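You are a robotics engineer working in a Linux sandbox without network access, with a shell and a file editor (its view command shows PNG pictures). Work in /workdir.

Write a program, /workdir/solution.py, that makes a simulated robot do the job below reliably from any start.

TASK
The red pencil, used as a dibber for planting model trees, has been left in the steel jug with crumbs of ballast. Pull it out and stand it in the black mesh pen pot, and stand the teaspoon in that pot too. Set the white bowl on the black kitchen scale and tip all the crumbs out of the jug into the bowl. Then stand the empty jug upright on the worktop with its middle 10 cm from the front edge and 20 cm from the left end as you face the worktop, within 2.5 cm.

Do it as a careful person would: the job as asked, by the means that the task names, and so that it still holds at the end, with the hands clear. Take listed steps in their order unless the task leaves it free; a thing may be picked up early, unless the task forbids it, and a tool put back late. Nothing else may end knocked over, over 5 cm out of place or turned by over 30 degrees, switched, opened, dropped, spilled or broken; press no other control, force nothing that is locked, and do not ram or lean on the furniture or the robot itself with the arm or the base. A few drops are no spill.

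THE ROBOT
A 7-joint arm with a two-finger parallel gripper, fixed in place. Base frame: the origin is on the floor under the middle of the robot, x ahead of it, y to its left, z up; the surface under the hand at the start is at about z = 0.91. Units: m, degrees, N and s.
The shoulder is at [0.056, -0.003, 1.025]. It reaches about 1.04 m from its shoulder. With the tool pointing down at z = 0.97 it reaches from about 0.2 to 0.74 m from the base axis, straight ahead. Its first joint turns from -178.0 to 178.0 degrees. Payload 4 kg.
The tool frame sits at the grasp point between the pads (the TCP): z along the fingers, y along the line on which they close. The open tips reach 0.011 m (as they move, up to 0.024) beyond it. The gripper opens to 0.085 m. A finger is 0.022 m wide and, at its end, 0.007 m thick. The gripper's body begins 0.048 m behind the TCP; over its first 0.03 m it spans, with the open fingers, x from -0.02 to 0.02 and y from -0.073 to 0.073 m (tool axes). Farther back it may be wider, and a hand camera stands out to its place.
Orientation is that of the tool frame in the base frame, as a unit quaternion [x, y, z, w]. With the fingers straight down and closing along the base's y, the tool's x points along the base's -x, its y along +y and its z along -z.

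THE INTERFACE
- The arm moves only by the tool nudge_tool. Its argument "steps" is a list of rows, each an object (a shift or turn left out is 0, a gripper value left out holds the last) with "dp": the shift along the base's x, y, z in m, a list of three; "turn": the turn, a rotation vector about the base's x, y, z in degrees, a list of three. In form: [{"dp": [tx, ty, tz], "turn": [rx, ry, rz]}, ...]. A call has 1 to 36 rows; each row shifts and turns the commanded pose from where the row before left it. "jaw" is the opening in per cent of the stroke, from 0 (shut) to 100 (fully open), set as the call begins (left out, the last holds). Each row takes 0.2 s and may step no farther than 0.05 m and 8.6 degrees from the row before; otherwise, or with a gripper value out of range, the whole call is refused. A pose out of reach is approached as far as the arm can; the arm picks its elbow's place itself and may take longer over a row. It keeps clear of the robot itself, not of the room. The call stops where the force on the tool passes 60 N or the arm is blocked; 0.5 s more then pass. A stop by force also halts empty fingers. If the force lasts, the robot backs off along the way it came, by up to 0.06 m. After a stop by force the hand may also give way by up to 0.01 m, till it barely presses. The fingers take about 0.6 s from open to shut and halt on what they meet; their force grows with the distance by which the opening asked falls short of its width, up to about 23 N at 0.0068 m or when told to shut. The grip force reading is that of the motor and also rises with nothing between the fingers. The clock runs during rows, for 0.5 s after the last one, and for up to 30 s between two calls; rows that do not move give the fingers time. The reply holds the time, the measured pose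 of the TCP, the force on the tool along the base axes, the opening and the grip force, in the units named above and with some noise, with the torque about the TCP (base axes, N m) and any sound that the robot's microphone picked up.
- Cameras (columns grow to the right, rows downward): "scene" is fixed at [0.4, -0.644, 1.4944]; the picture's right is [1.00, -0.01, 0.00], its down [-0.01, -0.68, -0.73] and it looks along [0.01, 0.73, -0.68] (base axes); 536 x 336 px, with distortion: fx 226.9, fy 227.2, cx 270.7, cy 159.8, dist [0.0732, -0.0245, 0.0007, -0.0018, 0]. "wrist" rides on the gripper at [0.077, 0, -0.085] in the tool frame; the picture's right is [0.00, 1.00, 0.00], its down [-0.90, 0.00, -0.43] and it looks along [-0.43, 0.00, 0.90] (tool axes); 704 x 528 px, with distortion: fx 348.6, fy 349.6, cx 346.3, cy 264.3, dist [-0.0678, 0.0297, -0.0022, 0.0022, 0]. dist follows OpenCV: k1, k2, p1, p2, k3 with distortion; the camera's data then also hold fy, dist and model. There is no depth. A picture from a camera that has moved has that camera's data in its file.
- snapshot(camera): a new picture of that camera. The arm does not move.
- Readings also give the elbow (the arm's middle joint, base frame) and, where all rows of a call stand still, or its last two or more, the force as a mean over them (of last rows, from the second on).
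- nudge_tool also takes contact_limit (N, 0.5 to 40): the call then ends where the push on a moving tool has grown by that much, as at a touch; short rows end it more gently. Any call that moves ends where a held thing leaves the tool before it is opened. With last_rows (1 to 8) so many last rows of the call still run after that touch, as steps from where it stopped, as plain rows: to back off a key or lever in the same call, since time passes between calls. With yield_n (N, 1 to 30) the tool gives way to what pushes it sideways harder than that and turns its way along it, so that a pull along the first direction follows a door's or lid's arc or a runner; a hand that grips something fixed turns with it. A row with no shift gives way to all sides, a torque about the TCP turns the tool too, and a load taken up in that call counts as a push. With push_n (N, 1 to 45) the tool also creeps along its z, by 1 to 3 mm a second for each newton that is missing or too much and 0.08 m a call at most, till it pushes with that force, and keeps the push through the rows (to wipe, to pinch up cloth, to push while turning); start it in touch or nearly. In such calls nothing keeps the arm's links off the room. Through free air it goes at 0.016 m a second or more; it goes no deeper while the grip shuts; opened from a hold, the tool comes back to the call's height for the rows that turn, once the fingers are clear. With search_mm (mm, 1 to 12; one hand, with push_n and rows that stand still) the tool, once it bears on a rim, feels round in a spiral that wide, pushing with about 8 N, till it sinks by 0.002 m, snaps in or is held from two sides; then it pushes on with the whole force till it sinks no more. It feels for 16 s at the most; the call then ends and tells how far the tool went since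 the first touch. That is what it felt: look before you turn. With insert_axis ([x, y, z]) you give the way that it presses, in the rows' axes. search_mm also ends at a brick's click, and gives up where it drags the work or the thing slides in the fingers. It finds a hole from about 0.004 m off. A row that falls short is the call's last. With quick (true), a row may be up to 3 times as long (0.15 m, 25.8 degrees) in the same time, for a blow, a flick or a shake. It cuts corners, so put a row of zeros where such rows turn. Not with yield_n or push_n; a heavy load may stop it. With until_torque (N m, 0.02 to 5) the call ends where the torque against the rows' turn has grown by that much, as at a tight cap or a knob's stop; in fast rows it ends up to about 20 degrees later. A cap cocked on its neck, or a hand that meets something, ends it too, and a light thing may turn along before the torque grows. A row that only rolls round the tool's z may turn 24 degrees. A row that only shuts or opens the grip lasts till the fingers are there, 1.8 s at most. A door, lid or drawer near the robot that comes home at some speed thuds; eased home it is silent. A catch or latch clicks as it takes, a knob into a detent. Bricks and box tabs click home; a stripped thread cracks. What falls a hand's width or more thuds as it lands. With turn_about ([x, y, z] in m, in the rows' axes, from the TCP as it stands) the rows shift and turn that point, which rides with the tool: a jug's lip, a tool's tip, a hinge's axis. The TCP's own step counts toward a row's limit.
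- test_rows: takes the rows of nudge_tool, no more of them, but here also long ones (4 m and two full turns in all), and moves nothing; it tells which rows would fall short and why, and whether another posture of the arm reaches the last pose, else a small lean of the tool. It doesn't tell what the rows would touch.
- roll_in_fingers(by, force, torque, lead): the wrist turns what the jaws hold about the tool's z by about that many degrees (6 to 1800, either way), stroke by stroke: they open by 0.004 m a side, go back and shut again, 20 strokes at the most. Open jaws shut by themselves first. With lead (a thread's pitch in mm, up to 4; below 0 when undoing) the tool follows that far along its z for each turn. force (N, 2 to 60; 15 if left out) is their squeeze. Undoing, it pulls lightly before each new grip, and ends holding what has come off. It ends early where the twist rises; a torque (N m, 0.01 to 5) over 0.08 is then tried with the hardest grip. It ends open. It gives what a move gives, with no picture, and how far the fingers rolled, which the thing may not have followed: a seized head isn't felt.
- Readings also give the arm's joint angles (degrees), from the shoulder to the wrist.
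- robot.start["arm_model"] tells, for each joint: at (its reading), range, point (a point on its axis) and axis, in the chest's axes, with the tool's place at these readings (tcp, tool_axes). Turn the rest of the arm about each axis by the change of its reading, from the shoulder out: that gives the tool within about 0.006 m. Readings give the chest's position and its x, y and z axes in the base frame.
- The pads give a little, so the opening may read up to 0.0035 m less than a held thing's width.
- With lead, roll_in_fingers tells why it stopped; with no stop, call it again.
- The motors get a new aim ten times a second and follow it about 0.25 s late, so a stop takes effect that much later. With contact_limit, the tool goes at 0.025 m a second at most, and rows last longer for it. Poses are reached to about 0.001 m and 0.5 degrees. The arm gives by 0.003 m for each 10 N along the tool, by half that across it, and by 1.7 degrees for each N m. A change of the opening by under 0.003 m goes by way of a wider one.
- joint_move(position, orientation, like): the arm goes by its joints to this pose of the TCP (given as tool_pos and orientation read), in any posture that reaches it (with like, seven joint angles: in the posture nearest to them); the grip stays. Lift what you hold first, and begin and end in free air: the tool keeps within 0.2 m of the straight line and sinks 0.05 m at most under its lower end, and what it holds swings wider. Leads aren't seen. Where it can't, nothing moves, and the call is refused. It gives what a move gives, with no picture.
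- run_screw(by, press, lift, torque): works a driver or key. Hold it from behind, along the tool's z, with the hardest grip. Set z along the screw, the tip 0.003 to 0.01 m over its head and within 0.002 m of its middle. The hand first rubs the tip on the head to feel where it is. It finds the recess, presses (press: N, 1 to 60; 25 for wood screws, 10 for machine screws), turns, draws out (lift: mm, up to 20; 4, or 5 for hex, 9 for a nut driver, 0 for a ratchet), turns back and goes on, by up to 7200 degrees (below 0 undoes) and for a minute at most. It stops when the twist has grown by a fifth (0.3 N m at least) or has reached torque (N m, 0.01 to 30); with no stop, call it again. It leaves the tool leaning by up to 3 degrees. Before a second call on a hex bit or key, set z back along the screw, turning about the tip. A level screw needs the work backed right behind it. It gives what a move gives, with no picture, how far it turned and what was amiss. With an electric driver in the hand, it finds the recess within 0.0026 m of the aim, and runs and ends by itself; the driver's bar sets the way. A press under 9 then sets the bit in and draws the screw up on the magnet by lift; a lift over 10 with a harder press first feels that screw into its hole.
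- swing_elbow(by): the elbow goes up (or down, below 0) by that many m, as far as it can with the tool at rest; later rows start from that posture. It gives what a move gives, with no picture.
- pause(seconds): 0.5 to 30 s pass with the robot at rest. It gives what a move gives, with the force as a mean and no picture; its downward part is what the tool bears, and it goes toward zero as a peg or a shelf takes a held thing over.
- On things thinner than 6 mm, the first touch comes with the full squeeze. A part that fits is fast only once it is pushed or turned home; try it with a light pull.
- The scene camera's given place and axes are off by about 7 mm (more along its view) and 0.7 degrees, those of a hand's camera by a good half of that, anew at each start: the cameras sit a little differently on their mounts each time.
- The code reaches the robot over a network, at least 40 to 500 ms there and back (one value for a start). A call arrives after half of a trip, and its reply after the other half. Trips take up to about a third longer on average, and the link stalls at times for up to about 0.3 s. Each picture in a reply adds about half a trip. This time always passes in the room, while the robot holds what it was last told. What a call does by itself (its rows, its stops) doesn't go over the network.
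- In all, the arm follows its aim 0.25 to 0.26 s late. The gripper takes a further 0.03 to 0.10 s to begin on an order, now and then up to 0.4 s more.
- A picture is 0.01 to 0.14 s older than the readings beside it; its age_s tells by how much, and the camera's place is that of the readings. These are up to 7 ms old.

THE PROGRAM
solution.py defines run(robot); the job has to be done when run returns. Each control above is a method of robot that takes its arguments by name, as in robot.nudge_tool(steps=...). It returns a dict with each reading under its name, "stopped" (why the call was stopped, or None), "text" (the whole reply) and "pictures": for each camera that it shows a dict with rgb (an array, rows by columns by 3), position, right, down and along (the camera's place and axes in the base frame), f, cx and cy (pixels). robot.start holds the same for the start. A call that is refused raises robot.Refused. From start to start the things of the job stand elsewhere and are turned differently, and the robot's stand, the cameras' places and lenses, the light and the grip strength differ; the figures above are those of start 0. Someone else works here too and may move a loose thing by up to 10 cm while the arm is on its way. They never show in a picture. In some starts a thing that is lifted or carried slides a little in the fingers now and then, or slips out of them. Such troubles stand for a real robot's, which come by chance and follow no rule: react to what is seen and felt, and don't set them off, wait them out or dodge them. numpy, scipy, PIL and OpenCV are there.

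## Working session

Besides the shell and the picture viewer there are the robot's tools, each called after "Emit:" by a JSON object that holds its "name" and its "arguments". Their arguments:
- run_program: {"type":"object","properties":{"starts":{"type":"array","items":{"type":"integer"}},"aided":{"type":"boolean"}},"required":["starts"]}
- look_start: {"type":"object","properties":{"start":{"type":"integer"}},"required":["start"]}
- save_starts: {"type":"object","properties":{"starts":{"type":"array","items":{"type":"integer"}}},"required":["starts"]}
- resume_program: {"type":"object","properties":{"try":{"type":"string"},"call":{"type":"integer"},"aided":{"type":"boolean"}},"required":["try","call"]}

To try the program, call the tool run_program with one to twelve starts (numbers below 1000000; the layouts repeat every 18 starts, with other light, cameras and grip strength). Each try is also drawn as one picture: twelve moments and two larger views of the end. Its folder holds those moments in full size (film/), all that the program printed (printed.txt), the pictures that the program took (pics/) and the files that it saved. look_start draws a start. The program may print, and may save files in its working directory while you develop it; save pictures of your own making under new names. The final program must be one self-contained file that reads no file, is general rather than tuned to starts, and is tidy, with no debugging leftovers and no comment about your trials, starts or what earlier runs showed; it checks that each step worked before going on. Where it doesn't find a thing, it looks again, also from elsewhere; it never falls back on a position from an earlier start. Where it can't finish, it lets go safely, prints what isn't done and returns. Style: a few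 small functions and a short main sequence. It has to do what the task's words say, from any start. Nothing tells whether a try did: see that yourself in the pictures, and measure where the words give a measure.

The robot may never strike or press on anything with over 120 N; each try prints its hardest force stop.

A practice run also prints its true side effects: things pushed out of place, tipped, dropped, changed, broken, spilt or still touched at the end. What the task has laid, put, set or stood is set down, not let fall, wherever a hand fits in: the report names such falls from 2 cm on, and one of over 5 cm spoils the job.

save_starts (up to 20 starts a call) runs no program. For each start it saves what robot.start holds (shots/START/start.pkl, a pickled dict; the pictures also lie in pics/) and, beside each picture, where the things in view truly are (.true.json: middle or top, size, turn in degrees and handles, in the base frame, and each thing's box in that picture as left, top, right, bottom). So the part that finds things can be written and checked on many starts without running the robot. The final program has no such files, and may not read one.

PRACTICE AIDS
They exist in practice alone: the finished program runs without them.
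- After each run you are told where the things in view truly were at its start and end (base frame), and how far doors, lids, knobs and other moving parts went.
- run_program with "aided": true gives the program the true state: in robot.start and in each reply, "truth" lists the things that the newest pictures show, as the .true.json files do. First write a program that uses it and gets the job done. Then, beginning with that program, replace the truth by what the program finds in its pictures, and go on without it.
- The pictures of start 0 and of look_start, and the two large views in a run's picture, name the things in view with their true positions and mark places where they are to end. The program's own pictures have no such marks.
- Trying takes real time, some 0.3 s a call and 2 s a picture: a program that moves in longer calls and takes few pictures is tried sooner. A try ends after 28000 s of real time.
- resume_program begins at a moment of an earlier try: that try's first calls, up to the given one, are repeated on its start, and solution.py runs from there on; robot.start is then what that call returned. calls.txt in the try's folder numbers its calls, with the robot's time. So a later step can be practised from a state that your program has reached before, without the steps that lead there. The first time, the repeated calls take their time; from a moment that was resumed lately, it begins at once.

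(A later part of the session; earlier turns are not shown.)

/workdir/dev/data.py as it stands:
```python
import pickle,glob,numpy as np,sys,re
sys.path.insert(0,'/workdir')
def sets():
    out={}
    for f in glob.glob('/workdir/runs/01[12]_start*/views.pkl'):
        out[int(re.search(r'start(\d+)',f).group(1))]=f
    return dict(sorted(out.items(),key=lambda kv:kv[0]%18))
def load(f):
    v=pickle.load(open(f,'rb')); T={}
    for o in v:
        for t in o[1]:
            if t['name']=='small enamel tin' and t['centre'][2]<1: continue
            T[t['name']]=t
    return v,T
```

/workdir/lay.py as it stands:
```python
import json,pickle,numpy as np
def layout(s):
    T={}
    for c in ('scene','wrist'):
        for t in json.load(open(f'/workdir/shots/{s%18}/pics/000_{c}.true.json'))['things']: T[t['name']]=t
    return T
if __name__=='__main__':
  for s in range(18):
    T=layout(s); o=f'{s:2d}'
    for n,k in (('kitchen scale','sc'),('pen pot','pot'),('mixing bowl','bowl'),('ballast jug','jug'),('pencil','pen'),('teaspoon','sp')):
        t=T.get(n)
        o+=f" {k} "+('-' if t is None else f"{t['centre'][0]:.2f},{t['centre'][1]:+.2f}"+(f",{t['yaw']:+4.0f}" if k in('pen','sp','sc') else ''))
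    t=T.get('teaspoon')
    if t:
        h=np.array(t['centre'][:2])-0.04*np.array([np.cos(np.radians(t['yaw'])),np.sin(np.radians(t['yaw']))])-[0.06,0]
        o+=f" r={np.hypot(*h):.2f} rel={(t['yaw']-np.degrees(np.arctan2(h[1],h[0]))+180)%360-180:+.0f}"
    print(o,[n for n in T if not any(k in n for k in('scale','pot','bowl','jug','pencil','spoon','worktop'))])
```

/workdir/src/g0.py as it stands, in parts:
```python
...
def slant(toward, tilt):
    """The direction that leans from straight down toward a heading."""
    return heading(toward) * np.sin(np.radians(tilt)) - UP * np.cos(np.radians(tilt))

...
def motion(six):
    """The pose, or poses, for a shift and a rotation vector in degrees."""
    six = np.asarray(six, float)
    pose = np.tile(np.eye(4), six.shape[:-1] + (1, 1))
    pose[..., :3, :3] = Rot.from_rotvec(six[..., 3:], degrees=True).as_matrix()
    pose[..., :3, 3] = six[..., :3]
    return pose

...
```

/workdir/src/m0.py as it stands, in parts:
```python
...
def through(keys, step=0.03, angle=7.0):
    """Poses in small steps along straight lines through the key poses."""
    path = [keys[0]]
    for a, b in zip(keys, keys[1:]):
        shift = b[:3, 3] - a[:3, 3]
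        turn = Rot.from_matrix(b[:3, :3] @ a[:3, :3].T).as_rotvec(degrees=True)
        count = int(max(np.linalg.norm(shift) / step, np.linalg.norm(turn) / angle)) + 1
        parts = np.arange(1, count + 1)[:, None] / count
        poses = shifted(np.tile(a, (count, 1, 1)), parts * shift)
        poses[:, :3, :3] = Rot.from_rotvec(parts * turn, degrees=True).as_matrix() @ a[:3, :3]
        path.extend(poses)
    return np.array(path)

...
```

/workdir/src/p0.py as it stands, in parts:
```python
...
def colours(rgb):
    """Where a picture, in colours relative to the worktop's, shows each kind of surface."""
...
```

```bash
cd /workdir && mkdir -p parts && cat > parts/1_geometry.py <<'E'
"""Pencil and teaspoon into the pen pot, bowl onto the scale, crumbs into the bowl, jug onto its place.

Things are found in the hand camera's pictures by their outlines and colours. Poses are 4 x 4 matrices.
"""
from itertools import product

import cv2
import numpy as np
from numpy.linalg import inv, norm
from scipy.optimize import least_squares
from scipy.spatial.transform import Rotation as Rot

UP = np.array([0.0, 0.0, 1.0])
TOP = 0.91          # height of the worktop
TIP = 0.021         # how far the nearly shut fingertips reach beyond the TCP
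OPEN = 0.085        # the widest gap


class Setback(Exception):
    """A step did not work."""


# ---------------------------------------------------------------- geometry

def unit(v):
    return np.asarray(v, float) / norm(v, axis=-1, keepdims=True)


def heading(degrees):
    angle = np.radians(degrees)
    return np.stack([np.cos(angle), np.sin(angle), 0 * angle], -1)


def bearing(v):
    return np.degrees(np.arctan2(v[1], v[0]))


def slant(toward, tilt):
    """The direction that leans from straight down toward a heading."""
    return heading(toward) * np.sin(np.radians(tilt)) - UP * np.cos(np.radians(tilt))


def frame(origin, z, y):
    pose = np.eye(4)
    x = unit(np.cross(y, z))
    pose[:3] = np.column_stack([x, np.cross(unit(z), x), unit(z), origin])
    return pose


def motion(six):
    """The pose, or poses, for a shift and a rotation vector in degrees."""
    six = np.asarray(six, float)
    pose = np.tile(np.eye(4), six.shape[:-1] + (1, 1))
    pose[..., :3, :3] = Rot.from_rotvec(six[..., 3:], degrees=True).as_matrix()
    pose[..., :3, 3] = six[..., :3]
    return pose


def upright(place, yaw):
    return motion([*place, 0, 0, yaw])


def shifted(pose, by):
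    pose = pose.copy()
    pose[..., :3, 3] += by
    return pose


def turned(pose, axis, degrees, about):
    return shifted(motion([0, 0, 0, *unit(axis) * degrees]) @ shifted(pose, -about), about)


def carried(pose, points):
    """Takes points from a pose's own frame to the frame that the pose is given in."""
    return np.asarray(points) @ np.swapaxes(pose[..., :3, :3], -1, -2) + pose[..., None, :3, 3]


def apart(a, b):
    return norm(a[..., :2, 3] - b[..., :2, 3], axis=-1)


def through(keys, step=0.03, angle=7.0):
    """Poses in small steps along straight lines through the key poses."""
    path = [keys[0]]
    for a, b in zip(keys, keys[1:]):
        move = np.r_[b[:3, 3] - a[:3, 3], Rot.from_matrix(b[:3, :3] @ a[:3, :3].T).as_rotvec(degrees=True)]
        count = int(max(norm(move[:3]) / step, norm(move[3:]) / angle)) + 1
        path.extend(shifted(motion(np.outer(np.arange(1, count + 1) / count, move)) @ shifted(a, -a[:3, 3]), a[:3, 3]))
    return np.array(path)


def ring(radius, z, count=48):
    return heading(np.linspace(0, 360, count + 1)) * np.reshape(radius, (-1, 1)) + z * UP


def line(*corners):
    sides = [np.linspace(a, b, int(norm(np.subtract(b, a)) / 0.005) + 1)[:-1] for a, b in zip(corners, corners[1:])]
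    return np.vstack([*sides, corners[-1]])


def mirrored(curve):
    return [curve, curve * [1, -1, 1]]


def balls(centres, radius):
    return np.column_stack([centres, np.full(len(centres), radius)])


E
cat > parts/2_things.py <<'E'
# ---------------------------------------------------------------- the things

class Thing:
    """A thing in its own frame: outline curves, spots of known colour, and the room it takes up.

    A tube is (x, y, inner radius, outer radius, height) and stands upright; a ball is (x, y, z, radius).
    """

    def __init__(self, name, curves, spots, sure, tubes=(), body=(), yaws=(0,)):
        self.name, self.spots, self.sure, self.tubes, self.yaws = name, spots, sure, tubes, yaws
        self.body = np.reshape(body, (-1, 4))
        self.points = np.vstack([(curve[1:] + curve[:-1]) / 2 for curve in curves])
        self.tangents = unit(np.vstack([np.diff(curve, axis=0) for curve in curves]))


SPOUTED = 0.0385 + 0.009 * np.exp(-np.linspace(-10, 10, 49) ** 2)
JUG = Thing('jug', [ring(SPOUTED, 0.115), *mirrored(line((0.046, 0.007, 0.103), (0.072, 0.007, 0.103)))],
            {'steel': np.vstack([ring(0.03, 0.115, 12), line((-0.042, 0, 0.115), (-0.036, 0, 0.115))])}, 0.3,
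            [(0, 0, 0, 0.04, 0.116), (0, 0, 0, 0.048, 0.06), (-0.036, 0, 0, 0.012, 0.116),
             (0.055, 0, 0, 0.012, 0.104), (0.078, 0, 0, 0.013, 0.102)],
            np.vstack([balls(ring(0.036, 0.014, 8), 0.014), balls(ring(0.022, 0.055, 6), 0.025),
                       balls(ring(0.031, 0.107, 8), 0.01), [(0.07, 0, 0.075, 0.026), (0.058, 0, 0.045, 0.016)]]),
            range(0, 360, 15))
POT = Thing('pen pot', [ring(0.039, 0.097), ring(0.036, 0.004, 24)],
            {'dark': np.vstack([ring(0.038, 0.096, 24), ring(0.025, 0.003, 12)])}, 0.18, [(0, 0, 0.036, 0.04, 0.098)])
BOWL = Thing('bowl', [ring(0.0745, 0.067)], {'pale': ring(0.066, 0.067, 16)}, 0.25, [(0, 0, 0, 0.075, 0.068)],
             np.vstack([balls(ring(0.058, 0.052, 10), 0.019), balls(ring(0.028, 0.022, 6), 0.022)]))
SCALE = Thing('scale', [*mirrored(line((-0.09, 0.085, 0.016), (0.09, 0.085, 0.016))),
                        *(line((x, -0.065, 0.016), (x, 0.065, 0.016)) for x in (-0.11, 0.11))],
              {'dark': ring(0.062, 0.018, 16), 'pale': line((-0.094, -0.025, 0.018), (-0.094, 0.025, 0.018))}, 0.2,
              [(x, y, 0, 0.055, 0.02) for x in (-0.06, 0, 0.06) for y in (-0.035, 0.035)], yaws=range(0, 360, 5))
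PAN = np.array([0.018, 0, 0.018])
STEM = line((-0.066, 0, 0.002), (-0.03, 0, 0.006), (0.012, 0, 0.013), (0.024, 0, 0.011))
STEM_SIDE = STEM + np.outer(np.interp(STEM[:, 0], (-0.055, 0.02), (0.0047, 0.0025)), (0, 1, 0))
SCOOP, SCOOP_MIDDLE = ring(1, 0, 24) * [-0.0225, 0.014, 0], np.array([0.047, 0, 0.009])
SPOON = Thing('teaspoon', [SCOOP + SCOOP_MIDDLE, *mirrored(STEM_SIDE)],
              {'metal': np.vstack([STEM, 0.7 * SCOOP[::2] + SCOOP_MIDDLE]), 'light': ring(1, 0, 12) * [0.08, 0.025, 0],
               'bare': np.vstack([*mirrored(STEM_SIDE[:-2] + [0, 0.003, 0]), 1.25 * SCOOP[2:-2] + SCOOP_MIDDLE])}, 0.15,
              body=np.vstack([balls(STEM[::3], 0.005), balls(0.55 * SCOOP[:-1:6] + SCOOP_MIDDLE, 0.007)]), yaws=range(0, 360, 5))
SHAFT = line((-0.068, 0, 0), (0.068, 0, 0))
PENCIL = Thing('pencil', mirrored(SHAFT + [0, 0.0037, 0]),
               {'red': SHAFT, 'not red': np.vstack(mirrored(SHAFT + [0, 0.008, 0]))}, 0.1,
               body=balls(1.22 * SHAFT[::2], 0.005))
TINS = Thing('tins', [ring(0.036, 0.143), ring(0.011, 0.143, 12)], {'blue': ring(0.006, 0.143, 6)}, 0.2,
             [(0, 0, 0, 0.038, 0.144)])
GLASS = Thing('glass', [ring(0.039, 0.105)], {'metal': ring(0.012, 0.05, 8), 'bare': ring(0.05, 0.105, 12)}, 0.12,
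              [(0, 0, 0, 0.041, 0.107)])
BOX = Thing('box', mirrored(line((-0.085, 0, 0.064), (-0.085, 0.049, 0.064), (0.085, 0.049, 0.064), (0.085, 0, 0.064))),
            {'red': ring(0.035, 0.066, 12)}, 0.15, [(x, 0, 0, 0.056, 0.068) for x in (-0.04, 0, 0.04)], yaws=range(0, 180, 10))
CORNER = Thing('corner of the worktop', [line((0, -0.2, 0), (0, 0, 0), (0.2, 0, 0))],
               {'light': line((0.01, -0.1, 0), (0.01, -0.01, 0), (0.1, -0.01, 0))}, 0.4, yaws=(-4, -2, 0, 2, 4))


def hand(gap, thing=None, grip=None):
    """Balls in the tool frame that cover the hand and a thing that it holds; grip is the tool's pose on the thing."""
    side = [(0.005, gap / 2 + 0.003, 0.007, 0.007), (-0.005, gap / 2 + 0.003, 0.007, 0.007),
            (0, gap / 2 + 0.004, -0.008, 0.012), (0, gap / 2 + 0.012, -0.034, 0.02), (0, gap / 3 + 0.028, -0.055, 0.019),
            (0, gap / 8 + 0.045, -0.08, 0.02), (0.063, 0.024, -0.167, 0.027)]
    middle = [(0, 0, -0.078, 0.028), (0.089, 0, -0.108, 0.025), (0.058, 0, -0.125, 0.015)]
    wrist = [(0, 0, z, 0.043) for z in np.arange(-0.135, -0.32, -0.035)]
    load = balls(carried(inv(grip), thing.body[:, :3]), thing.body[:, 3]) if thing else np.empty((0, 4))
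    return np.vstack([side, np.multiply(side, [1, -1, 1, 1]), middle, wrist, load])


def outside(a, b):
    """Signed distance from a corner, given how far a point is beyond each of its two sides."""
    return np.hypot(np.maximum(a, 0), np.maximum(b, 0)) + np.minimum(np.maximum(a, b), 0)


class Room:
    """Where the things were last seen, and what the arm has to keep clear of."""

    def __init__(self, scene_camera):
        self.scene_camera, self.poses = scene_camera, {}

    def clearance(self, centres, radii, ignore=()):
        front = self.poses[CORNER][0, 3] if CORNER in self.poses else 0.33
        x, z = centres[..., 0] - front, centres[..., 2] - TOP
        worktop = outside(-x, z)
        camera = centres - self.scene_camera
        gaps = [worktop + 0.02 * (worktop > radii), 0.59 - x, outside(0.255 - x, 0.5 - z), 0.72 - z,
                outside(norm(camera[..., :2], axis=-1) - 0.05, -camera[..., 2] - 0.04)]
        for thing, pose in self.poses.items():
            if thing in ignore:
                continue
            for *place, inner, outer, height in thing.tubes:
                off = centres - carried(pose, [[*place, height]])[0]
                radial = np.hypot(off[..., 0], off[..., 1])
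                gaps.append(outside(np.maximum(radial - outer, inner - radial), off[..., 2]))
            if not thing.tubes:
                gaps += [norm(centres - carried(pose, [ball[:3]]), axis=-1) - ball[3] for ball in thing.body]
        return (np.min(gaps, 0) - radii).min(-1)


E
cat > parts/4_arm.py <<'E'
# ---------------------------------------------------------------- moving

def ball_joint(turns):
    """Z-Y-Z angles that change smoothly along a path."""
    first = np.unwrap(np.arctan2(turns[:, 1, 2], turns[:, 0, 2]), period=np.pi)
    rest = Rot.from_euler('Z', -first[:, None]).as_matrix() @ turns
    last = np.unwrap(np.arctan2(rest[:, 1, 0], rest[:, 1, 1]))
    return np.degrees(np.column_stack([first, np.arctan2(rest[:, 0, 2], rest[:, 2, 2]), last]))


class Arm:
    def __init__(self, robot, room):
        self.robot, self.room, self.reading = robot, room, robot.start
        model = robot.start['arm_model']
        points = np.array(model['point'] + [model['tcp']])
        self.shoulder = np.array(robot.start['chest position']) + [*points[0, :2], points[1, 2]]
        self.bones = norm(np.diff(points[1::2], axis=0), axis=1)
        self.limits = np.array(model['range']).T

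    @property
    def pose(self):
        return motion([*self.reading['tool_pos'], *Rot.from_quat(self.reading['orientation']).as_rotvec(degrees=True)])

    @property
    def joints(self):
        return np.array(self.reading['joint angles'])

    @property
    def gap(self):
        return self.reading['finger_gap']

    def forward(self, joints):
        """The elbow's places and the tool's poses."""
        upper = Rot.from_euler('ZYZ', joints[:, :3] * [1, 1, -1], degrees=True)
        fore = upper * Rot.from_euler('Y', joints[:, 3:4], degrees=True)
        tool = fore * Rot.from_euler('ZYZ', joints[:, 4:] * [-1, 1, -1] + [0, 0, 180], degrees=True)
        elbows = self.shoulder + self.bones[0] * upper.apply(UP)
        places = elbows + self.bones[1] * fore.apply(UP) + self.bones[2] * tool.apply(UP)
        return elbows, motion(np.hstack([places, tool.as_rotvec(degrees=True)]))

    def inverse(self, path):
        """Joint paths for a tool path, with the elbow on top or to either side and the wrist bent either way."""
        a, b, c = self.bones
        reach = path[:, :3, 3] - c * path[:, :3, 2] - self.shoulder
        span = norm(reach, axis=1)
        bend = np.arccos(np.clip((span ** 2 - a * a - b * b) / (2 * a * b), -1, 1))
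        lean = np.arccos(reach[:, 2] / span) - np.arctan2(b * np.sin(bend), a + b * np.cos(bend))
        if bend.min() < 0.25 or lean.min() < -0.15:
            return
        for swivel in (0, -30, 30):
            upper = Rot.from_rotvec(unit(reach) * swivel, degrees=True) * Rot.from_euler('ZY', np.column_stack([np.radians(bearing(reach.T)), lean]))
            wrist = (upper * Rot.from_euler('Y', bend[:, None])).inv().as_matrix() @ path[:, :3, :3]
            shoulder = ball_joint(upper.as_matrix())
            if abs(shoulder[0, 2]) > 90:
                shoulder = shoulder * [1, -1, 1] + [180, 0, 180]
            joints = np.column_stack([shoulder, np.degrees(bend), ball_joint(wrist)]) * [1, 1, -1, 1, -1, 1, -1]
            for either in (joints + [0, 0, 0, 0, 0, 0, 180], joints * [1, 1, 1, 1, 1, -1, 1] + [0, 0, 0, 0, 180, 0, 0]):
                yield either - 360 * np.round(either.mean(0) / 360)

    def clearance(self, joints, shape, ignore=()):
        elbows, poses = self.forward(joints)
        wrists = poses[:, :3, 3] - self.bones[2] * poses[:, :3, 2]
        centres = np.concatenate([carried(poses, shape[:, :3]), np.linspace(elbows, wrists, 6, axis=1)], 1)
        return self.room.clearance(centres, np.r_[shape[:, 3], [0.055] * 6], ignore)

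    def rate(self, keys, shape, ignore=()):
        """The cost of a straight path through key poses, and the posture to begin it in."""
        path, best = through(keys), (np.inf, None)
        if self.room.clearance(carried(path, shape[:, :3]), shape[:, 3], ignore).min() <= 0:
            return best
        for joints in self.inverse(path):
            spare = np.minimum(joints - self.limits[0], self.limits[1] - joints).min()
            if spare > 4:
                gap = self.clearance(joints, shape, ignore).min()
                strain = 4 / spare + abs(np.diff(joints, axis=0)).max(initial=0) / 40 + (len(path) > 1) * 6 / (abs(joints[:, 5]).min() + 2)
                cost = strain + 0.008 / gap + abs(joints[0] - self.joints).max() / 400 + abs(joints[0, 2]) / 300
                if gap > 0 and cost < best[0]:
                    best = cost, joints[0]
        return best

E
cat > parts/6_plans.py <<'E'
# ---------------------------------------------------------------- planning

def pinches(thing, pose):
    """Ways to pinch a pencil or spoon: cost, the tool's pose on it, and the end that is to go down."""
    stations = (0.06, 0.045, 0.028) if thing is PENCIL else (0.042, 0.01)
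    for sign, station, angle, roll in product((1, -1), stations, range(40, 101, 10), (0, -10, 10)):
        x = -sign * station if thing is PENCIL or sign > 0 else 0.052 - station
        if thing is SPOON and x > 0.02:
            continue
        foot = np.array([sign * 0.086, 0, 0] if thing is PENCIL else [sign * 0.07, 0, 0.005])
        if sign * pose[2, 0] > 0.2:
            continue
        grip = frame([0, 0, 0], slant(90 - 90 * sign, 90 - angle), [0, -sign, 0])
        grip = turned(grip, [1, 0, 0], roll, np.zeros(3))
        tips = carried(grip, [(a, b, TIP) for a in (-0.011, 0.011) for b in (-0.016, 0.016)])
        lowest = tips[:, 2].min()
        height = carried(pose, [[x, 0, 0]])[0, 2] - TOP
        grip = shifted(grip, [x, 0, max(0.0007 - height, -0.011) - lowest] - tips.mean(0) * [1, 1, 0])
        yield abs(angle - 55) / 60 + abs(roll) / 12 + 12 * max(0, 0.125 - abs(foot[0] - x)), grip, foot


E
echo
```

```text
(no output)
```

```bash
cd /workdir && python - <<'E'
s=open('parts/2_things.py').read()
s=s.replace("side = [(0.005, gap / 2 + 0.003, 0.007, 0.007), (-0.005, gap / 2 + 0.003, 0.007, 0.007),","side = [(0.005, gap / 2 + 0.002, TIP - 0.007, 0.006), (-0.005, gap / 2 + 0.002, TIP - 0.007, 0.006),")
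s=s.replace("[(x, y, 0, 0.055, 0.02) for","[(x, y, 0, 0.055, 0.018) for")
a=s.index("    def clearance(self, centres")
s=s[:a]+'''    def clearance(self, centres, radii, ignore=()):
        """The least gap between anything and each row of balls. The worktop, being known well, counts as farther."""
        front = self.poses[CORNER][0, 3] if CORNER in self.poses else 0.33
        x, z, camera = centres[..., 0] - front, centres[..., 2] - TOP, centres - self.scene_camera
        worktop, wall, cupboard, ceiling = outside(-x, z), 0.59 - x, outside(0.26 - x, 0.5 - z), 0.72 - z
        gaps = [worktop + 0.02 * (worktop > radii), wall, cupboard, ceiling,
                outside(norm(camera[..., :2], axis=-1) - 0.05, -camera[..., 2] - 0.04)]
        for thing, pose in self.poses.items():
            if thing not in ignore:
                gaps.append(thing.distance(carried(inv(pose), centres)))
        return (np.min(gaps, 0) - radii).min(-1)


'''
s=s.replace('''        self.name, self.spots, self.sure, self.tubes, self.yaws = name, spots, sure, tubes, yaws
        self.body = np.reshape(body, (-1, 4))
''','''        self.name, self.spots, self.sure, self.yaws = name, spots, sure, yaws
        self.tubes, self.body = np.reshape(tubes, (-1, 5)), np.reshape(body, (-1, 4))
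''')
s=s.replace('''for curve in curves]))


SPOUTED''','''for curve in curves]))

    def distance(self, points):
        if not len(self.tubes):
            return (norm(points[..., None, :] - self.body[:, :3], axis=-1) - self.body[:, 3]).min(-1, initial=1)
        x, y, inner, outer, height = self.tubes.T
        radial = np.hypot(points[..., :1] - x, points[..., 1:2] - y)
        return outside(np.maximum(radial - outer, inner - radial), points[..., 2:] - height).min(-1)


SPOUTED''')
a=s.index("def outside"); b=s.index("class Room")
fn=s[a:b]; s=s[:a]+s[b:]
open('parts/2_things.py','w').write(s)
g=open('parts/1_geometry.py').read()
g=g.replace("def through(",fn+"def through(")
open('parts/1_geometry.py','w').write(g)
s=open('parts/4_arm.py').read()
a=s.index("    def clearance(self, joints")
s=s[:a]+'''    def forearm_clearance(self, joints):
        elbows, poses = self.forward(joints)
        wrists = poses[:, :3, 3] - self.bones[2] * poses[:, :3, 2]
        return self.room.clearance(np.linspace(elbows, wrists, 6, axis=1), 0.055)

    def rate(self, keys, shape, ignore=()):
        """The cost of a straight path through key poses, and the posture to begin it in."""
        path, best = through(keys), (np.inf, None)
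        free = self.room.clearance(carried(path, shape[:, :3]), shape[:, 3], ignore).min()
        for joints in self.inverse(path) if free > 0 else ():
            spare = max(np.minimum(joints - self.limits[0], self.limits[1] - joints).min() - 4, 1e-3)
            wrist = 6 / (abs(joints[:, 5]).min() + 2) + abs(np.diff(joints, axis=0)).max() / 40 if len(path) > 1 else 0
            cost = 3 / spare + wrist + 0.006 / free + abs(joints[0] - self.joints).max() / 400 + abs(joints[0, 2]) / 300
            if cost < min(best[0], 20):
                best = min(best, (cost + 0.006 / max(self.forearm_clearance(joints).min(), 1e-6), joints[0]), key=lambda way: way[0])
        return best

'''
open('parts/4_arm.py','w').write(s)
E
cat > parts/6_plans.py <<'E'
# ---------------------------------------------------------------- ways to take and put

def pinches(thing, pose):
    """Grips on a pencil or spoon, the camera on the side of the end that is to go down."""
    if thing is PENCIL:
        stations = [(end, -end * x) for end in (1, -1) for x in (0.06, 0.045, 0.028) if end * pose[2, 0] < 0.15]
    else:
        stations = [(1, -0.04), (-1, 0.008)]
    for (end, x), angle, deep in product(stations, range(40, 101, 10), (False, True)):
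        grip = frame([x, 0, 0], slant(90 - 90 * end, 90 - angle), [0, -end, 0])
        corner = 0.011 * abs(grip[2, 0])
        sunk = 0.011 if deep else 0.0033 if thing is PENCIL else -0.0007
        grip = shifted(grip, (corner - sunk) * UP - TIP * grip[:3, 2])
        for skew in (0, -8, 8):
            yield abs(angle - 55) / 50 + abs(skew) / 12 + 10 * abs(0.06 + end * x) - 0.5 * deep, grip, skew


def rim_grips(thing, pose):
    for side, roll in product(range(0, 360, 20), (1, -1)):
        yield 0, frame(0.067 * heading(side) + 0.054 * UP, slant(side + 180, 22), roll * slant(side, 68)), 0


def neck_grips(thing, pose):
    for toward, tilt in product((-145, -130, -50, -35, 0, 35, 45, 55, 130, 145, 180), (42, 50, 58)):
        yield abs(tilt - 54) / 20, frame(0.102 * UP, slant(toward, tilt), -heading(toward + 90)), 0


def takes(thing, pose, grips):
    """Paths down to a grip and up again with the thing, which is first drawn out if it slants."""
    for (cost, grip, skew), rise in product(grips(thing, pose), (0.13, 0.07)):
        tool = pose @ grip
        tool = turned(tool, UP, skew, carried(tool, [TIP * UP])[0])
        drawn = shifted(tool, 0.035 * pose[2, 0] * pose[:3, 0] + 0.006 * UP)
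        yield cost + 8 * (0.13 - rise), [shifted(tool, rise * UP), tool, drawn, shifted(drawn, rise * UP)], grip


def into_pot(room, thing, grip):
    """Paths that lower the end beside the camera into the pot, the thing leaning a little away from the hand."""
    end = np.sign(grip[0, 0])
    foot = thing.body[np.argmax(end * thing.body[:, 0]), :3]
    pot = room.poses[POT][:3, 3]
    for toward, (ahead, aside) in product(range(0, 360, 20), ((0, 0), (-0.012, 0), (0, 0.014), (0, -0.014))):
        if aside and thing is PENCIL:
            continue
        pose = frame(pot + ahead * heading(toward) + aside * heading(toward + 90) + 0.008 * UP,
                     -slant(toward, 76), -end * heading(toward + 90))
        tool = shifted(pose, -pose[:3, :3] @ foot) @ grip
        crowding = heading(toward) @ unit(room.poses[JUG][:3, 3] - pot)
        yield 0.4 * crowding + 20 * np.hypot(ahead, aside), [shifted(tool, 0.125 * UP), tool], grip


def onto(place, grip, offset=np.zeros(3)):
    """Paths that set a thing upright with a point of it on a place."""
    for yaw in range(0, 360, 20):
        tool = upright(place + 0.002 * UP, yaw) @ upright(-offset, 0) @ grip
        yield 0, [shifted(tool, 0.05 * UP), tool], grip


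def pours(room, grip):
    """Paths that tip the jug over its rim, which comes down toward the bowl as the jug's foot swings clear."""
    bowl = room.poses[BOWL][:3, 3] + 0.068 * UP
    for toward, turn in product(range(0, 360, 20), (-45, -30, -15, 0, 15, 30, 45)):
        side = bearing(grip[:3, 2]) + turn
        lip = 0.039 * heading(side) + 0.115 * UP
        keys = []
        for tilt in (20, 45, 70, 95, 120, 150):
            spot = bowl - 0.015 * heading(toward) + (0.022 + max(0, 0.125 * np.cos(np.radians(tilt - 8)))) * UP
            pose = upright(spot, toward - side) @ upright(-lip, 0)
            keys.append(turned(pose, heading(toward + 90), tilt, spot) @ grip)
        yield 0, keys, grip


def ranked(arm, options, shape, ignore=()):
    """The workable options as (cost, key poses, grip, first posture), the best first."""
    rated = [(cost, keys, grip, *arm.rate(keys, shape, ignore)) for cost, keys, grip in options]
    return sorted(((cost + strain, keys, grip, posture) for cost, keys, grip, strain, posture in rated if strain < 20), key=lambda way: way[0])


E
cat > dev/plan.py <<'E'
import sys,pickle,time; sys.path.insert(0,'/workdir')
from lay import layout
for f in ('1_geometry','2_things','4_arm','6_plans'): exec(open(f'/workdir/parts/{f}.py').read())
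from data import sets,load
np.set_printoptions(precision=0,suppress=True,linewidth=200)
class Fake: pass
def world(s):
    r=Fake(); r.start=pickle.load(open(f'/workdir/shots/{s}/start.pkl','rb'))
    T=load([f for k,f in sets().items() if k%18==s][0])[1]
    room=Room(np.array([-1,0,2.])); P=room.poses
    at=lambda n:np.array([*T[n]['centre'][:2],TOP])
    sc=at('kitchen scale'); P[SCALE]=upright(sc,0); P[CORNER]=upright(sc+[-0.219,0.55,0],0); P[BOX]=upright(sc+[0.27,-0.1,0],90); P[GLASS]=upright(sc+[0.087,-0.5,0],0)
    P[TINS]=upright(sc+[0.022,0.398,0],0); P[POT]=upright(at('pen pot'),0); P[BOWL]=upright(at('mixing bowl'),0)
    P[JUG]=upright(at('ballast jug')-0.021*heading(-40),-40); P[SPOON]=upright(at('teaspoon'),T['teaspoon']['yaw'])
    t=T['pencil']; sl=np.degrees(np.arcsin((t['foot_top_z'][1]-t['foot_top_z'][0]-0.006)/0.172)); P[PENCIL]=upright(t['centre'],t['yaw'])@motion([0,0,0,0,sl*(sl>3),0])
    return Arm(r,room),room
def best_take(arm,thing,grips,gap,later,n=8):
    ways=ranked(arm,takes(thing,arm.room.poses[thing],grips),hand(gap),[thing]); out=[]
    for w in ways[:n]:
        nxt=[ranked(arm,f(w[2]),hand(g,thing,w[2]),[thing]+ig) for f,g,ig in later]
        if all(nxt): out.append((w[0]+sum(x[0][0] for x in nxt),w,[x[0] for x in nxt],[len(x) for x in nxt]))
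    return len(ways),min(out,key=lambda o:o[0]) if out else None
def desc(arm,thing,gap,res):
    n,b=res
    if b is None: return f'{thing.name[:3]} n{n} NONE'
    c,w,nx,cnt=b; g=w[2]; path=through(w[1]); sh=hand(gap); fr=arm.room.clearance(carried(path,sh[:,:3]),sh[:,3],[thing]).min()
    tl=lambda k:f"{bearing(k[:3,2]):.0f}/{np.degrees(np.arccos(-k[2,2])):.0f}"
    return f"{thing.name[:3]} n{n} c{w[0]:.1f} free {fr*1e3:.0f} x{carried(g,[TIP*UP])[0,0]*1e3:.0f} g{tl(g)} t{tl(w[1][1])} rise{(w[1][0]-w[1][1])[2,3]*100:.0f} -> "+' '.join(f"n{k} c{x[0]:.1f} {tl(x[1][-1])}" for x,k in zip(nx,cnt))
def one(s):
    arm,room=world(s); P=room.poses; o=[]; t=time.time()
    for th in (PENCIL,SPOON):
        res=best_take(arm,th,pinches,0.022,[(lambda g:into_pot(room,th,g),0.022,[])]); o.append(desc(arm,th,0.022,res))
        if res[1]:
            w=res[1][2][0]; Q=w[1][-1]@inv(w[2]); e=np.sign(w[2][0,0]); P[th]=turned(Q,Q[:3,1]*-e,7,carried(Q,[[e*0.08,0,0]])[0])
    pan=carried(P[SCALE],[PAN])[0]
    res=best_take(arm,BOWL,rim_grips,0.035,[(lambda g:onto(pan,g),0.035,[SCALE])]); o.append(desc(arm,BOWL,0.035,res)); P[BOWL]=upright(pan,0)
    goal=carried(P[CORNER],[[0.1,-0.2,0]])[0]
    res=best_take(arm,JUG,neck_grips,0.085,[(lambda g:pours(room,g),0.08,[]),(lambda g:onto(goal,g,np.array([0.01,0,0])),0.085,[])],4); o.append(desc(arm,JUG,0.085,res))
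    return f'{s:2d} '+'\n   '.join(o)+f'  {time.time()-t:.0f}s'
if __name__=='__main__':
    from multiprocessing import Pool
    with Pool(2) as p: print('\n'.join(p.map(one,[int(a) for a in sys.argv[1:]] or range(18))))
E
cd dev && time OMP_NUM_THREADS=1 python plan.py
```

```text
 0 pen n82 c1.1 free 24 x60 g180/30 t49/30 rise13 -> n14 c1.1 -60/46
   tea n57 NONE
   bow n46 c0.8 free 48 x-59 g-0/22 t-0/22 rise13 -> n11 c0.8 -20/22
   jug n25 c1.1 free 75 x15 g35/58 t-5/58 rise13 -> n4 c1.7 -55/95 n10 c0.8 115/58  5s
 1 pen n65 c1.2 free 24 x60 g180/30 t49/30 rise13 -> n19 c1.1 80/46
   tea n73 NONE
   bow n30 c0.6 free 48 x-30 g-60/22 t-60/22 rise13 -> n11 c0.7 -20/22
   jug n28 NONE  5s
 2 pen n47 c1.5 free 13 x60 g180/20 t49/20 rise13 -> n17 c1.4 -40/56
   tea n62 NONE
   bow n24 c0.7 free 48 x-56 g-20/22 t-20/22 rise13 -> n13 c0.7 20/22
   jug n25 c0.9 free 55 x-11 g130/58 t90/58 rise13 -> n7 c1.9 87/93 n11 c0.8 110/58  5s
 3 pen n27 c2.5 free 5 x28 g180/30 t49/30 rise13 -> n14 c1.0 100/46
   tea n33 NONE
   bow n30 c0.7 free 48 x-45 g-40/22 t-40/22 rise13 -> n12 c0.7 -20/22
   jug n40 c1.2 free 31 x15 g35/58 t-5/58 rise13 -> n1 c2.2 -75/95 n9 c0.7 -25/58  5s
 4 pen n83 c1.0 free 24 x60 g180/30 t49/30 rise13 -> n16 c1.3 -40/46
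   tea n51 NONE
   bow n28 c0.6 free 48 x-59 g-0/22 t-0/22 rise13 -> n11 c0.7 20/22
   jug n28 c1.1 free 55 x-11 g130/58 t90/58 rise13 -> n8 c1.6 -75/95 n10 c0.8 110/58  6s
 5 pen n77 c1.3 free 24 x60 g180/40 t49/40 rise13 -> n16 c1.2 80/36
   tea n3 NONE
   bow n34 c0.7 free 48 x-45 g-40/22 t-40/22 rise13 -> n11 c0.7 -20/22
   jug n29 c1.2 free 54 x15 g35/58 t-5/58 rise13 -> n2 c2.1 -75/95 n9 c0.7 -25/58  5s
 6 pen n0 NONE
   tea n71 c1.8 free 24 x8 g180/40 t26/40 rise13 -> n16 c1.4 -60/36
   bow n28 c0.9 free 48 x-59 g-0/22 t-0/22 rise13 -> n13 c0.8 -20/22
   jug n11 c1.2 free 22 x-11 g130/58 t90/58 rise13 -> n8 c1.9 87/93 n11 c0.8 110/58  4s
 7 pen n83 c1.1 free 20 x60 g180/30 t49/30 rise13 -> n16 c1.3 -40/46
   tea n57 NONE
   bow n30 c0.7 free 48 x-56 g-20/22 t-20/22 rise13 -> n11 c0.7 20/22
   jug n29 c1.0 free 55 x-11 g130/58 t90/58 rise13 -> n9 c1.5 -75/95 n10 c0.7 110/58  6s
 8 pen n3 c2.8 free 7 x45 g180/10 t49/10 rise7 -> n18 c1.3 -60/66
   tea n51 NONE
   bow n34 c0.8 free 48 x-45 g-40/22 t-40/22 rise13 -> n11 c0.7 -20/22
   jug n35 c1.1 free 22 x-11 g130/58 t90/58 rise13 -> n6 c1.8 75/95 n10 c0.8 110/58  4s
 9 pen n7 c10.2 free 10 x-45 g-180/10 t70/28 rise7 -> n14 c1.7 -60/86
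   tea n1 c2.9 free 24 x-40 g0/50 t16/50 rise7 -> n3 c17.3 -60/26
   bow n56 c0.7 free 48 x-30 g60/22 t60/22 rise13 -> n11 c0.7 100/22
   jug n36 c1.0 free 40 x15 g35/58 t-5/58 rise13 -> n1 c3.3 -75/95 n11 c0.7 -25/58  4s
10 pen n8 c6.8 free 1 x-60 g0/0 t101/55 rise7 -> n16 c1.3 120/76
   tea n81 NONE
   bow n40 c0.7 free 48 x-45 g-40/22 t-40/22 rise13 -> n11 c0.7 -20/22
   jug n30 c1.2 free 55 x-11 g130/58 t90/58 rise13 -> n8 c1.4 87/93 n9 c0.8 -30/58  5s
11 pen n44 c1.2 free 16 x60 g180/30 t49/30 rise13 -> n17 c1.2 -60/46
   tea n16 NONE
   bow n38 c0.7 free 48 x-56 g-20/22 t-20/22 rise13 -> n11 c0.7 20/22
   jug n29 c1.1 free 55 x-11 g130/58 t90/58 rise13 -> n7 c1.8 -75/95 n11 c0.8 110/58  6s
12 pen n0 NONE
   tea n15 c1.9 free 14 x8 g180/30 t-77/30 rise13 -> n8 c6.0 -80/46
   bow n36 c0.6 free 48 x-56 g-20/22 t-20/22 rise13 -> n13 c0.7 20/22
   jug n0 NONE  2s
13 pen n53 c1.4 free 13 x60 g180/40 t49/40 rise13 -> n22 c1.3 -40/36
   tea n54 NONE
   bow n12 c1.4 free 48 x-59 g-0/22 t-0/22 rise7 -> n9 c0.8 20/22
   jug n29 c1.1 free 55 x-11 g130/58 t90/58 rise13 -> n8 c1.8 87/93 n10 c0.9 110/58  6s
14 pen n51 c1.4 free 20 x45 g180/30 t49/30 rise13 -> n18 c1.2 80/46
   tea n38 NONE
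   bow n42 c0.7 free 48 x-30 g-60/22 t-60/22 rise13 -> n11 c0.7 -20/22
   jug n25 NONE  5s
15 pen n23 c2.4 free 8 x28 g180/20 t49/20 rise13 -> n12 c1.2 -80/56
   tea n57 NONE
   bow n32 c0.6 free 48 x-30 g-60/22 t-60/22 rise13 -> n13 c0.7 -20/22
   jug n41 c1.2 free 57 x15 g35/58 t-5/58 rise13 -> n4 c2.1 -75/95 n10 c0.7 -25/58  6s
16 pen n73 c1.2 free 24 x60 g180/40 t49/40 rise13 -> n18 c1.4 -20/36
   tea n66 NONE
   bow n28 c0.6 free 48 x-59 g-0/22 t-0/22 rise13 -> n13 c0.7 20/22
   jug n33 c0.9 free 55 x-11 g130/58 t90/58 rise13 -> n8 c1.6 -75/95 n11 c0.8 130/58  6s
17 pen n34 c2.4 free 8 x-45 g-180/10 t71/37 rise13 -> n12 c1.7 -80/86
   tea n48 c1.5 free 24 x8 g180/40 t-125/40 rise13 -> n4 c3.6 -80/36
   bow n44 c0.7 free 43 x-30 g-60/22 t-60/22 rise13 -> n13 c0.8 -20/22
   jug n38 c1.2 free 60 x-11 g130/58 t90/58 rise13 -> n8 c1.5 87/93 n12 c0.7 -30/58  5s
real	0m47.855s
user	1m28.206s
sys	0m0.279s
```

```bash
cd /workdir/dev && cat > dbg.py <<'E'
from plan import *
arm,room=world(int(sys.argv[1])); th=PENCIL; print(arm.limits)
sh=hand(0.022)
for c,keys,g in takes(th,room.poses[th],pinches):
    if c>1.0: continue
    path=through(keys); cen=carried(path,sh[:,:3]); d={t.name:(t.distance(carried(inv(P),cen))-sh[:,3]) for t,P in room.poses.items() if t is not th}
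    k=min(d,key=lambda n:d[n].min()); J=list(arm.inverse(path))
    sp=max([np.minimum(j-arm.limits[0],arm.limits[1]-j).min() for j in J]+[-99])
    print(f'{c:.1f} x{carried(g,[TIP*UP])[0]*1e3} tilt {np.degrees(np.arccos(-g[2,2])):.0f}',k,round(d[k].min()*1e3),np.unravel_index(d[k].argmin(),d[k].shape)[1],round(sp),J[0][0] if J else None,round(arm.rate(keys,sh,[th])[0],1))
E
python dbg.py 6 | awk 'NR<3||NR%4==0' | head -30
```

```text
[[-175. -126. -175.    2. -175. -117. -175.]
 [ 175.  126.  175.  145.  175.  117.  175.]]
0.8 x[-60.   0.   5.] tilt 50 tins 4 1 -99 None inf
0.3 x[-60.   0.  -3.] tilt 50 tins -2 1 -99 None inf
0.9 x[-60.   0.  -3.] tilt 50 tins 0 1 -99 None inf
0.8 x[-60.   0.   4.] tilt 40 tins 6 1 -99 None inf
0.7 x[-60.   0.  -4.] tilt 40 tins -3 1 -99 None inf
0.6 x[-60.   0.   2.] tilt 30 tins 4 1 -99 None inf
0.1 x[-60.   0.  -6.] tilt 30 tins -1 1 -99 None inf
0.7 x[-60.   0.  -6.] tilt 30 tins 1 1 -99 None inf
1.0 x[-60.   0.   0.] tilt 20 tins 6 1 -99 None inf
0.9 x[-60.   0.  -7.] tilt 20 tins -3 1 -99 None inf
1.0 x[-60.   0.  -1.] tilt 10 tins 4 1 -99 None inf
0.7 x[-60.   0.  -9.] tilt 10 tins 2 1 -99 None inf
0.9 x[-60.   0. -11.] tilt 0 tins -1 0 10 [  26.   39.    0.   26.  -16.  102. -134.] inf
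0.9 x[-60.   0.  -9.] tilt 10 tins 2 0 37 [  20.   32.   -0.   54.  -27.   81. -114.] inf
0.4 x[-45.   0.  -3.] tilt 50 tins 3 1 -99 None inf
0.7 x[-45.   0.   4.] tilt 40 tins 10 1 -99 None inf
0.2 x[-45.   0.  -4.] tilt 40 tins 3 1 -99 None inf
0.9 x[-45.   0.  -4.] tilt 40 tins 5 1 -99 None inf
0.9 x[-45.   0.   2.] tilt 30 tins 11 1 -99 None inf
0.9 x[-45.   0.  -6.] tilt 30 tins 2 1 -99 None inf
0.9 x[-45.   0.   0.] tilt 20 tins 10 1 -99 None inf
0.6 x[-45.   0.  -7.] tilt 20 tins 5 1 -99 None inf
0.8 x[-45.   0.  -9.] tilt 10 tins 2 1 -99 None inf
0.8 x[-45.   0. -11.] tilt 0 tins 4 1 25 [  24.   36.    0.   44.  -17.   90. -120.] inf
0.6 x[-28.   0.  -3.] tilt 50 tins 15 2 -99 None inf
0.9 x[-28.   0.   4.] tilt 40 tins 21 1 -99 None inf
0.6 x[-28.   0.  -4.] tilt 40 tins 19 1 -99 None inf
0.4 x[-28.   0.  -6.] tilt 30 tins 18 1 -99 None inf
```

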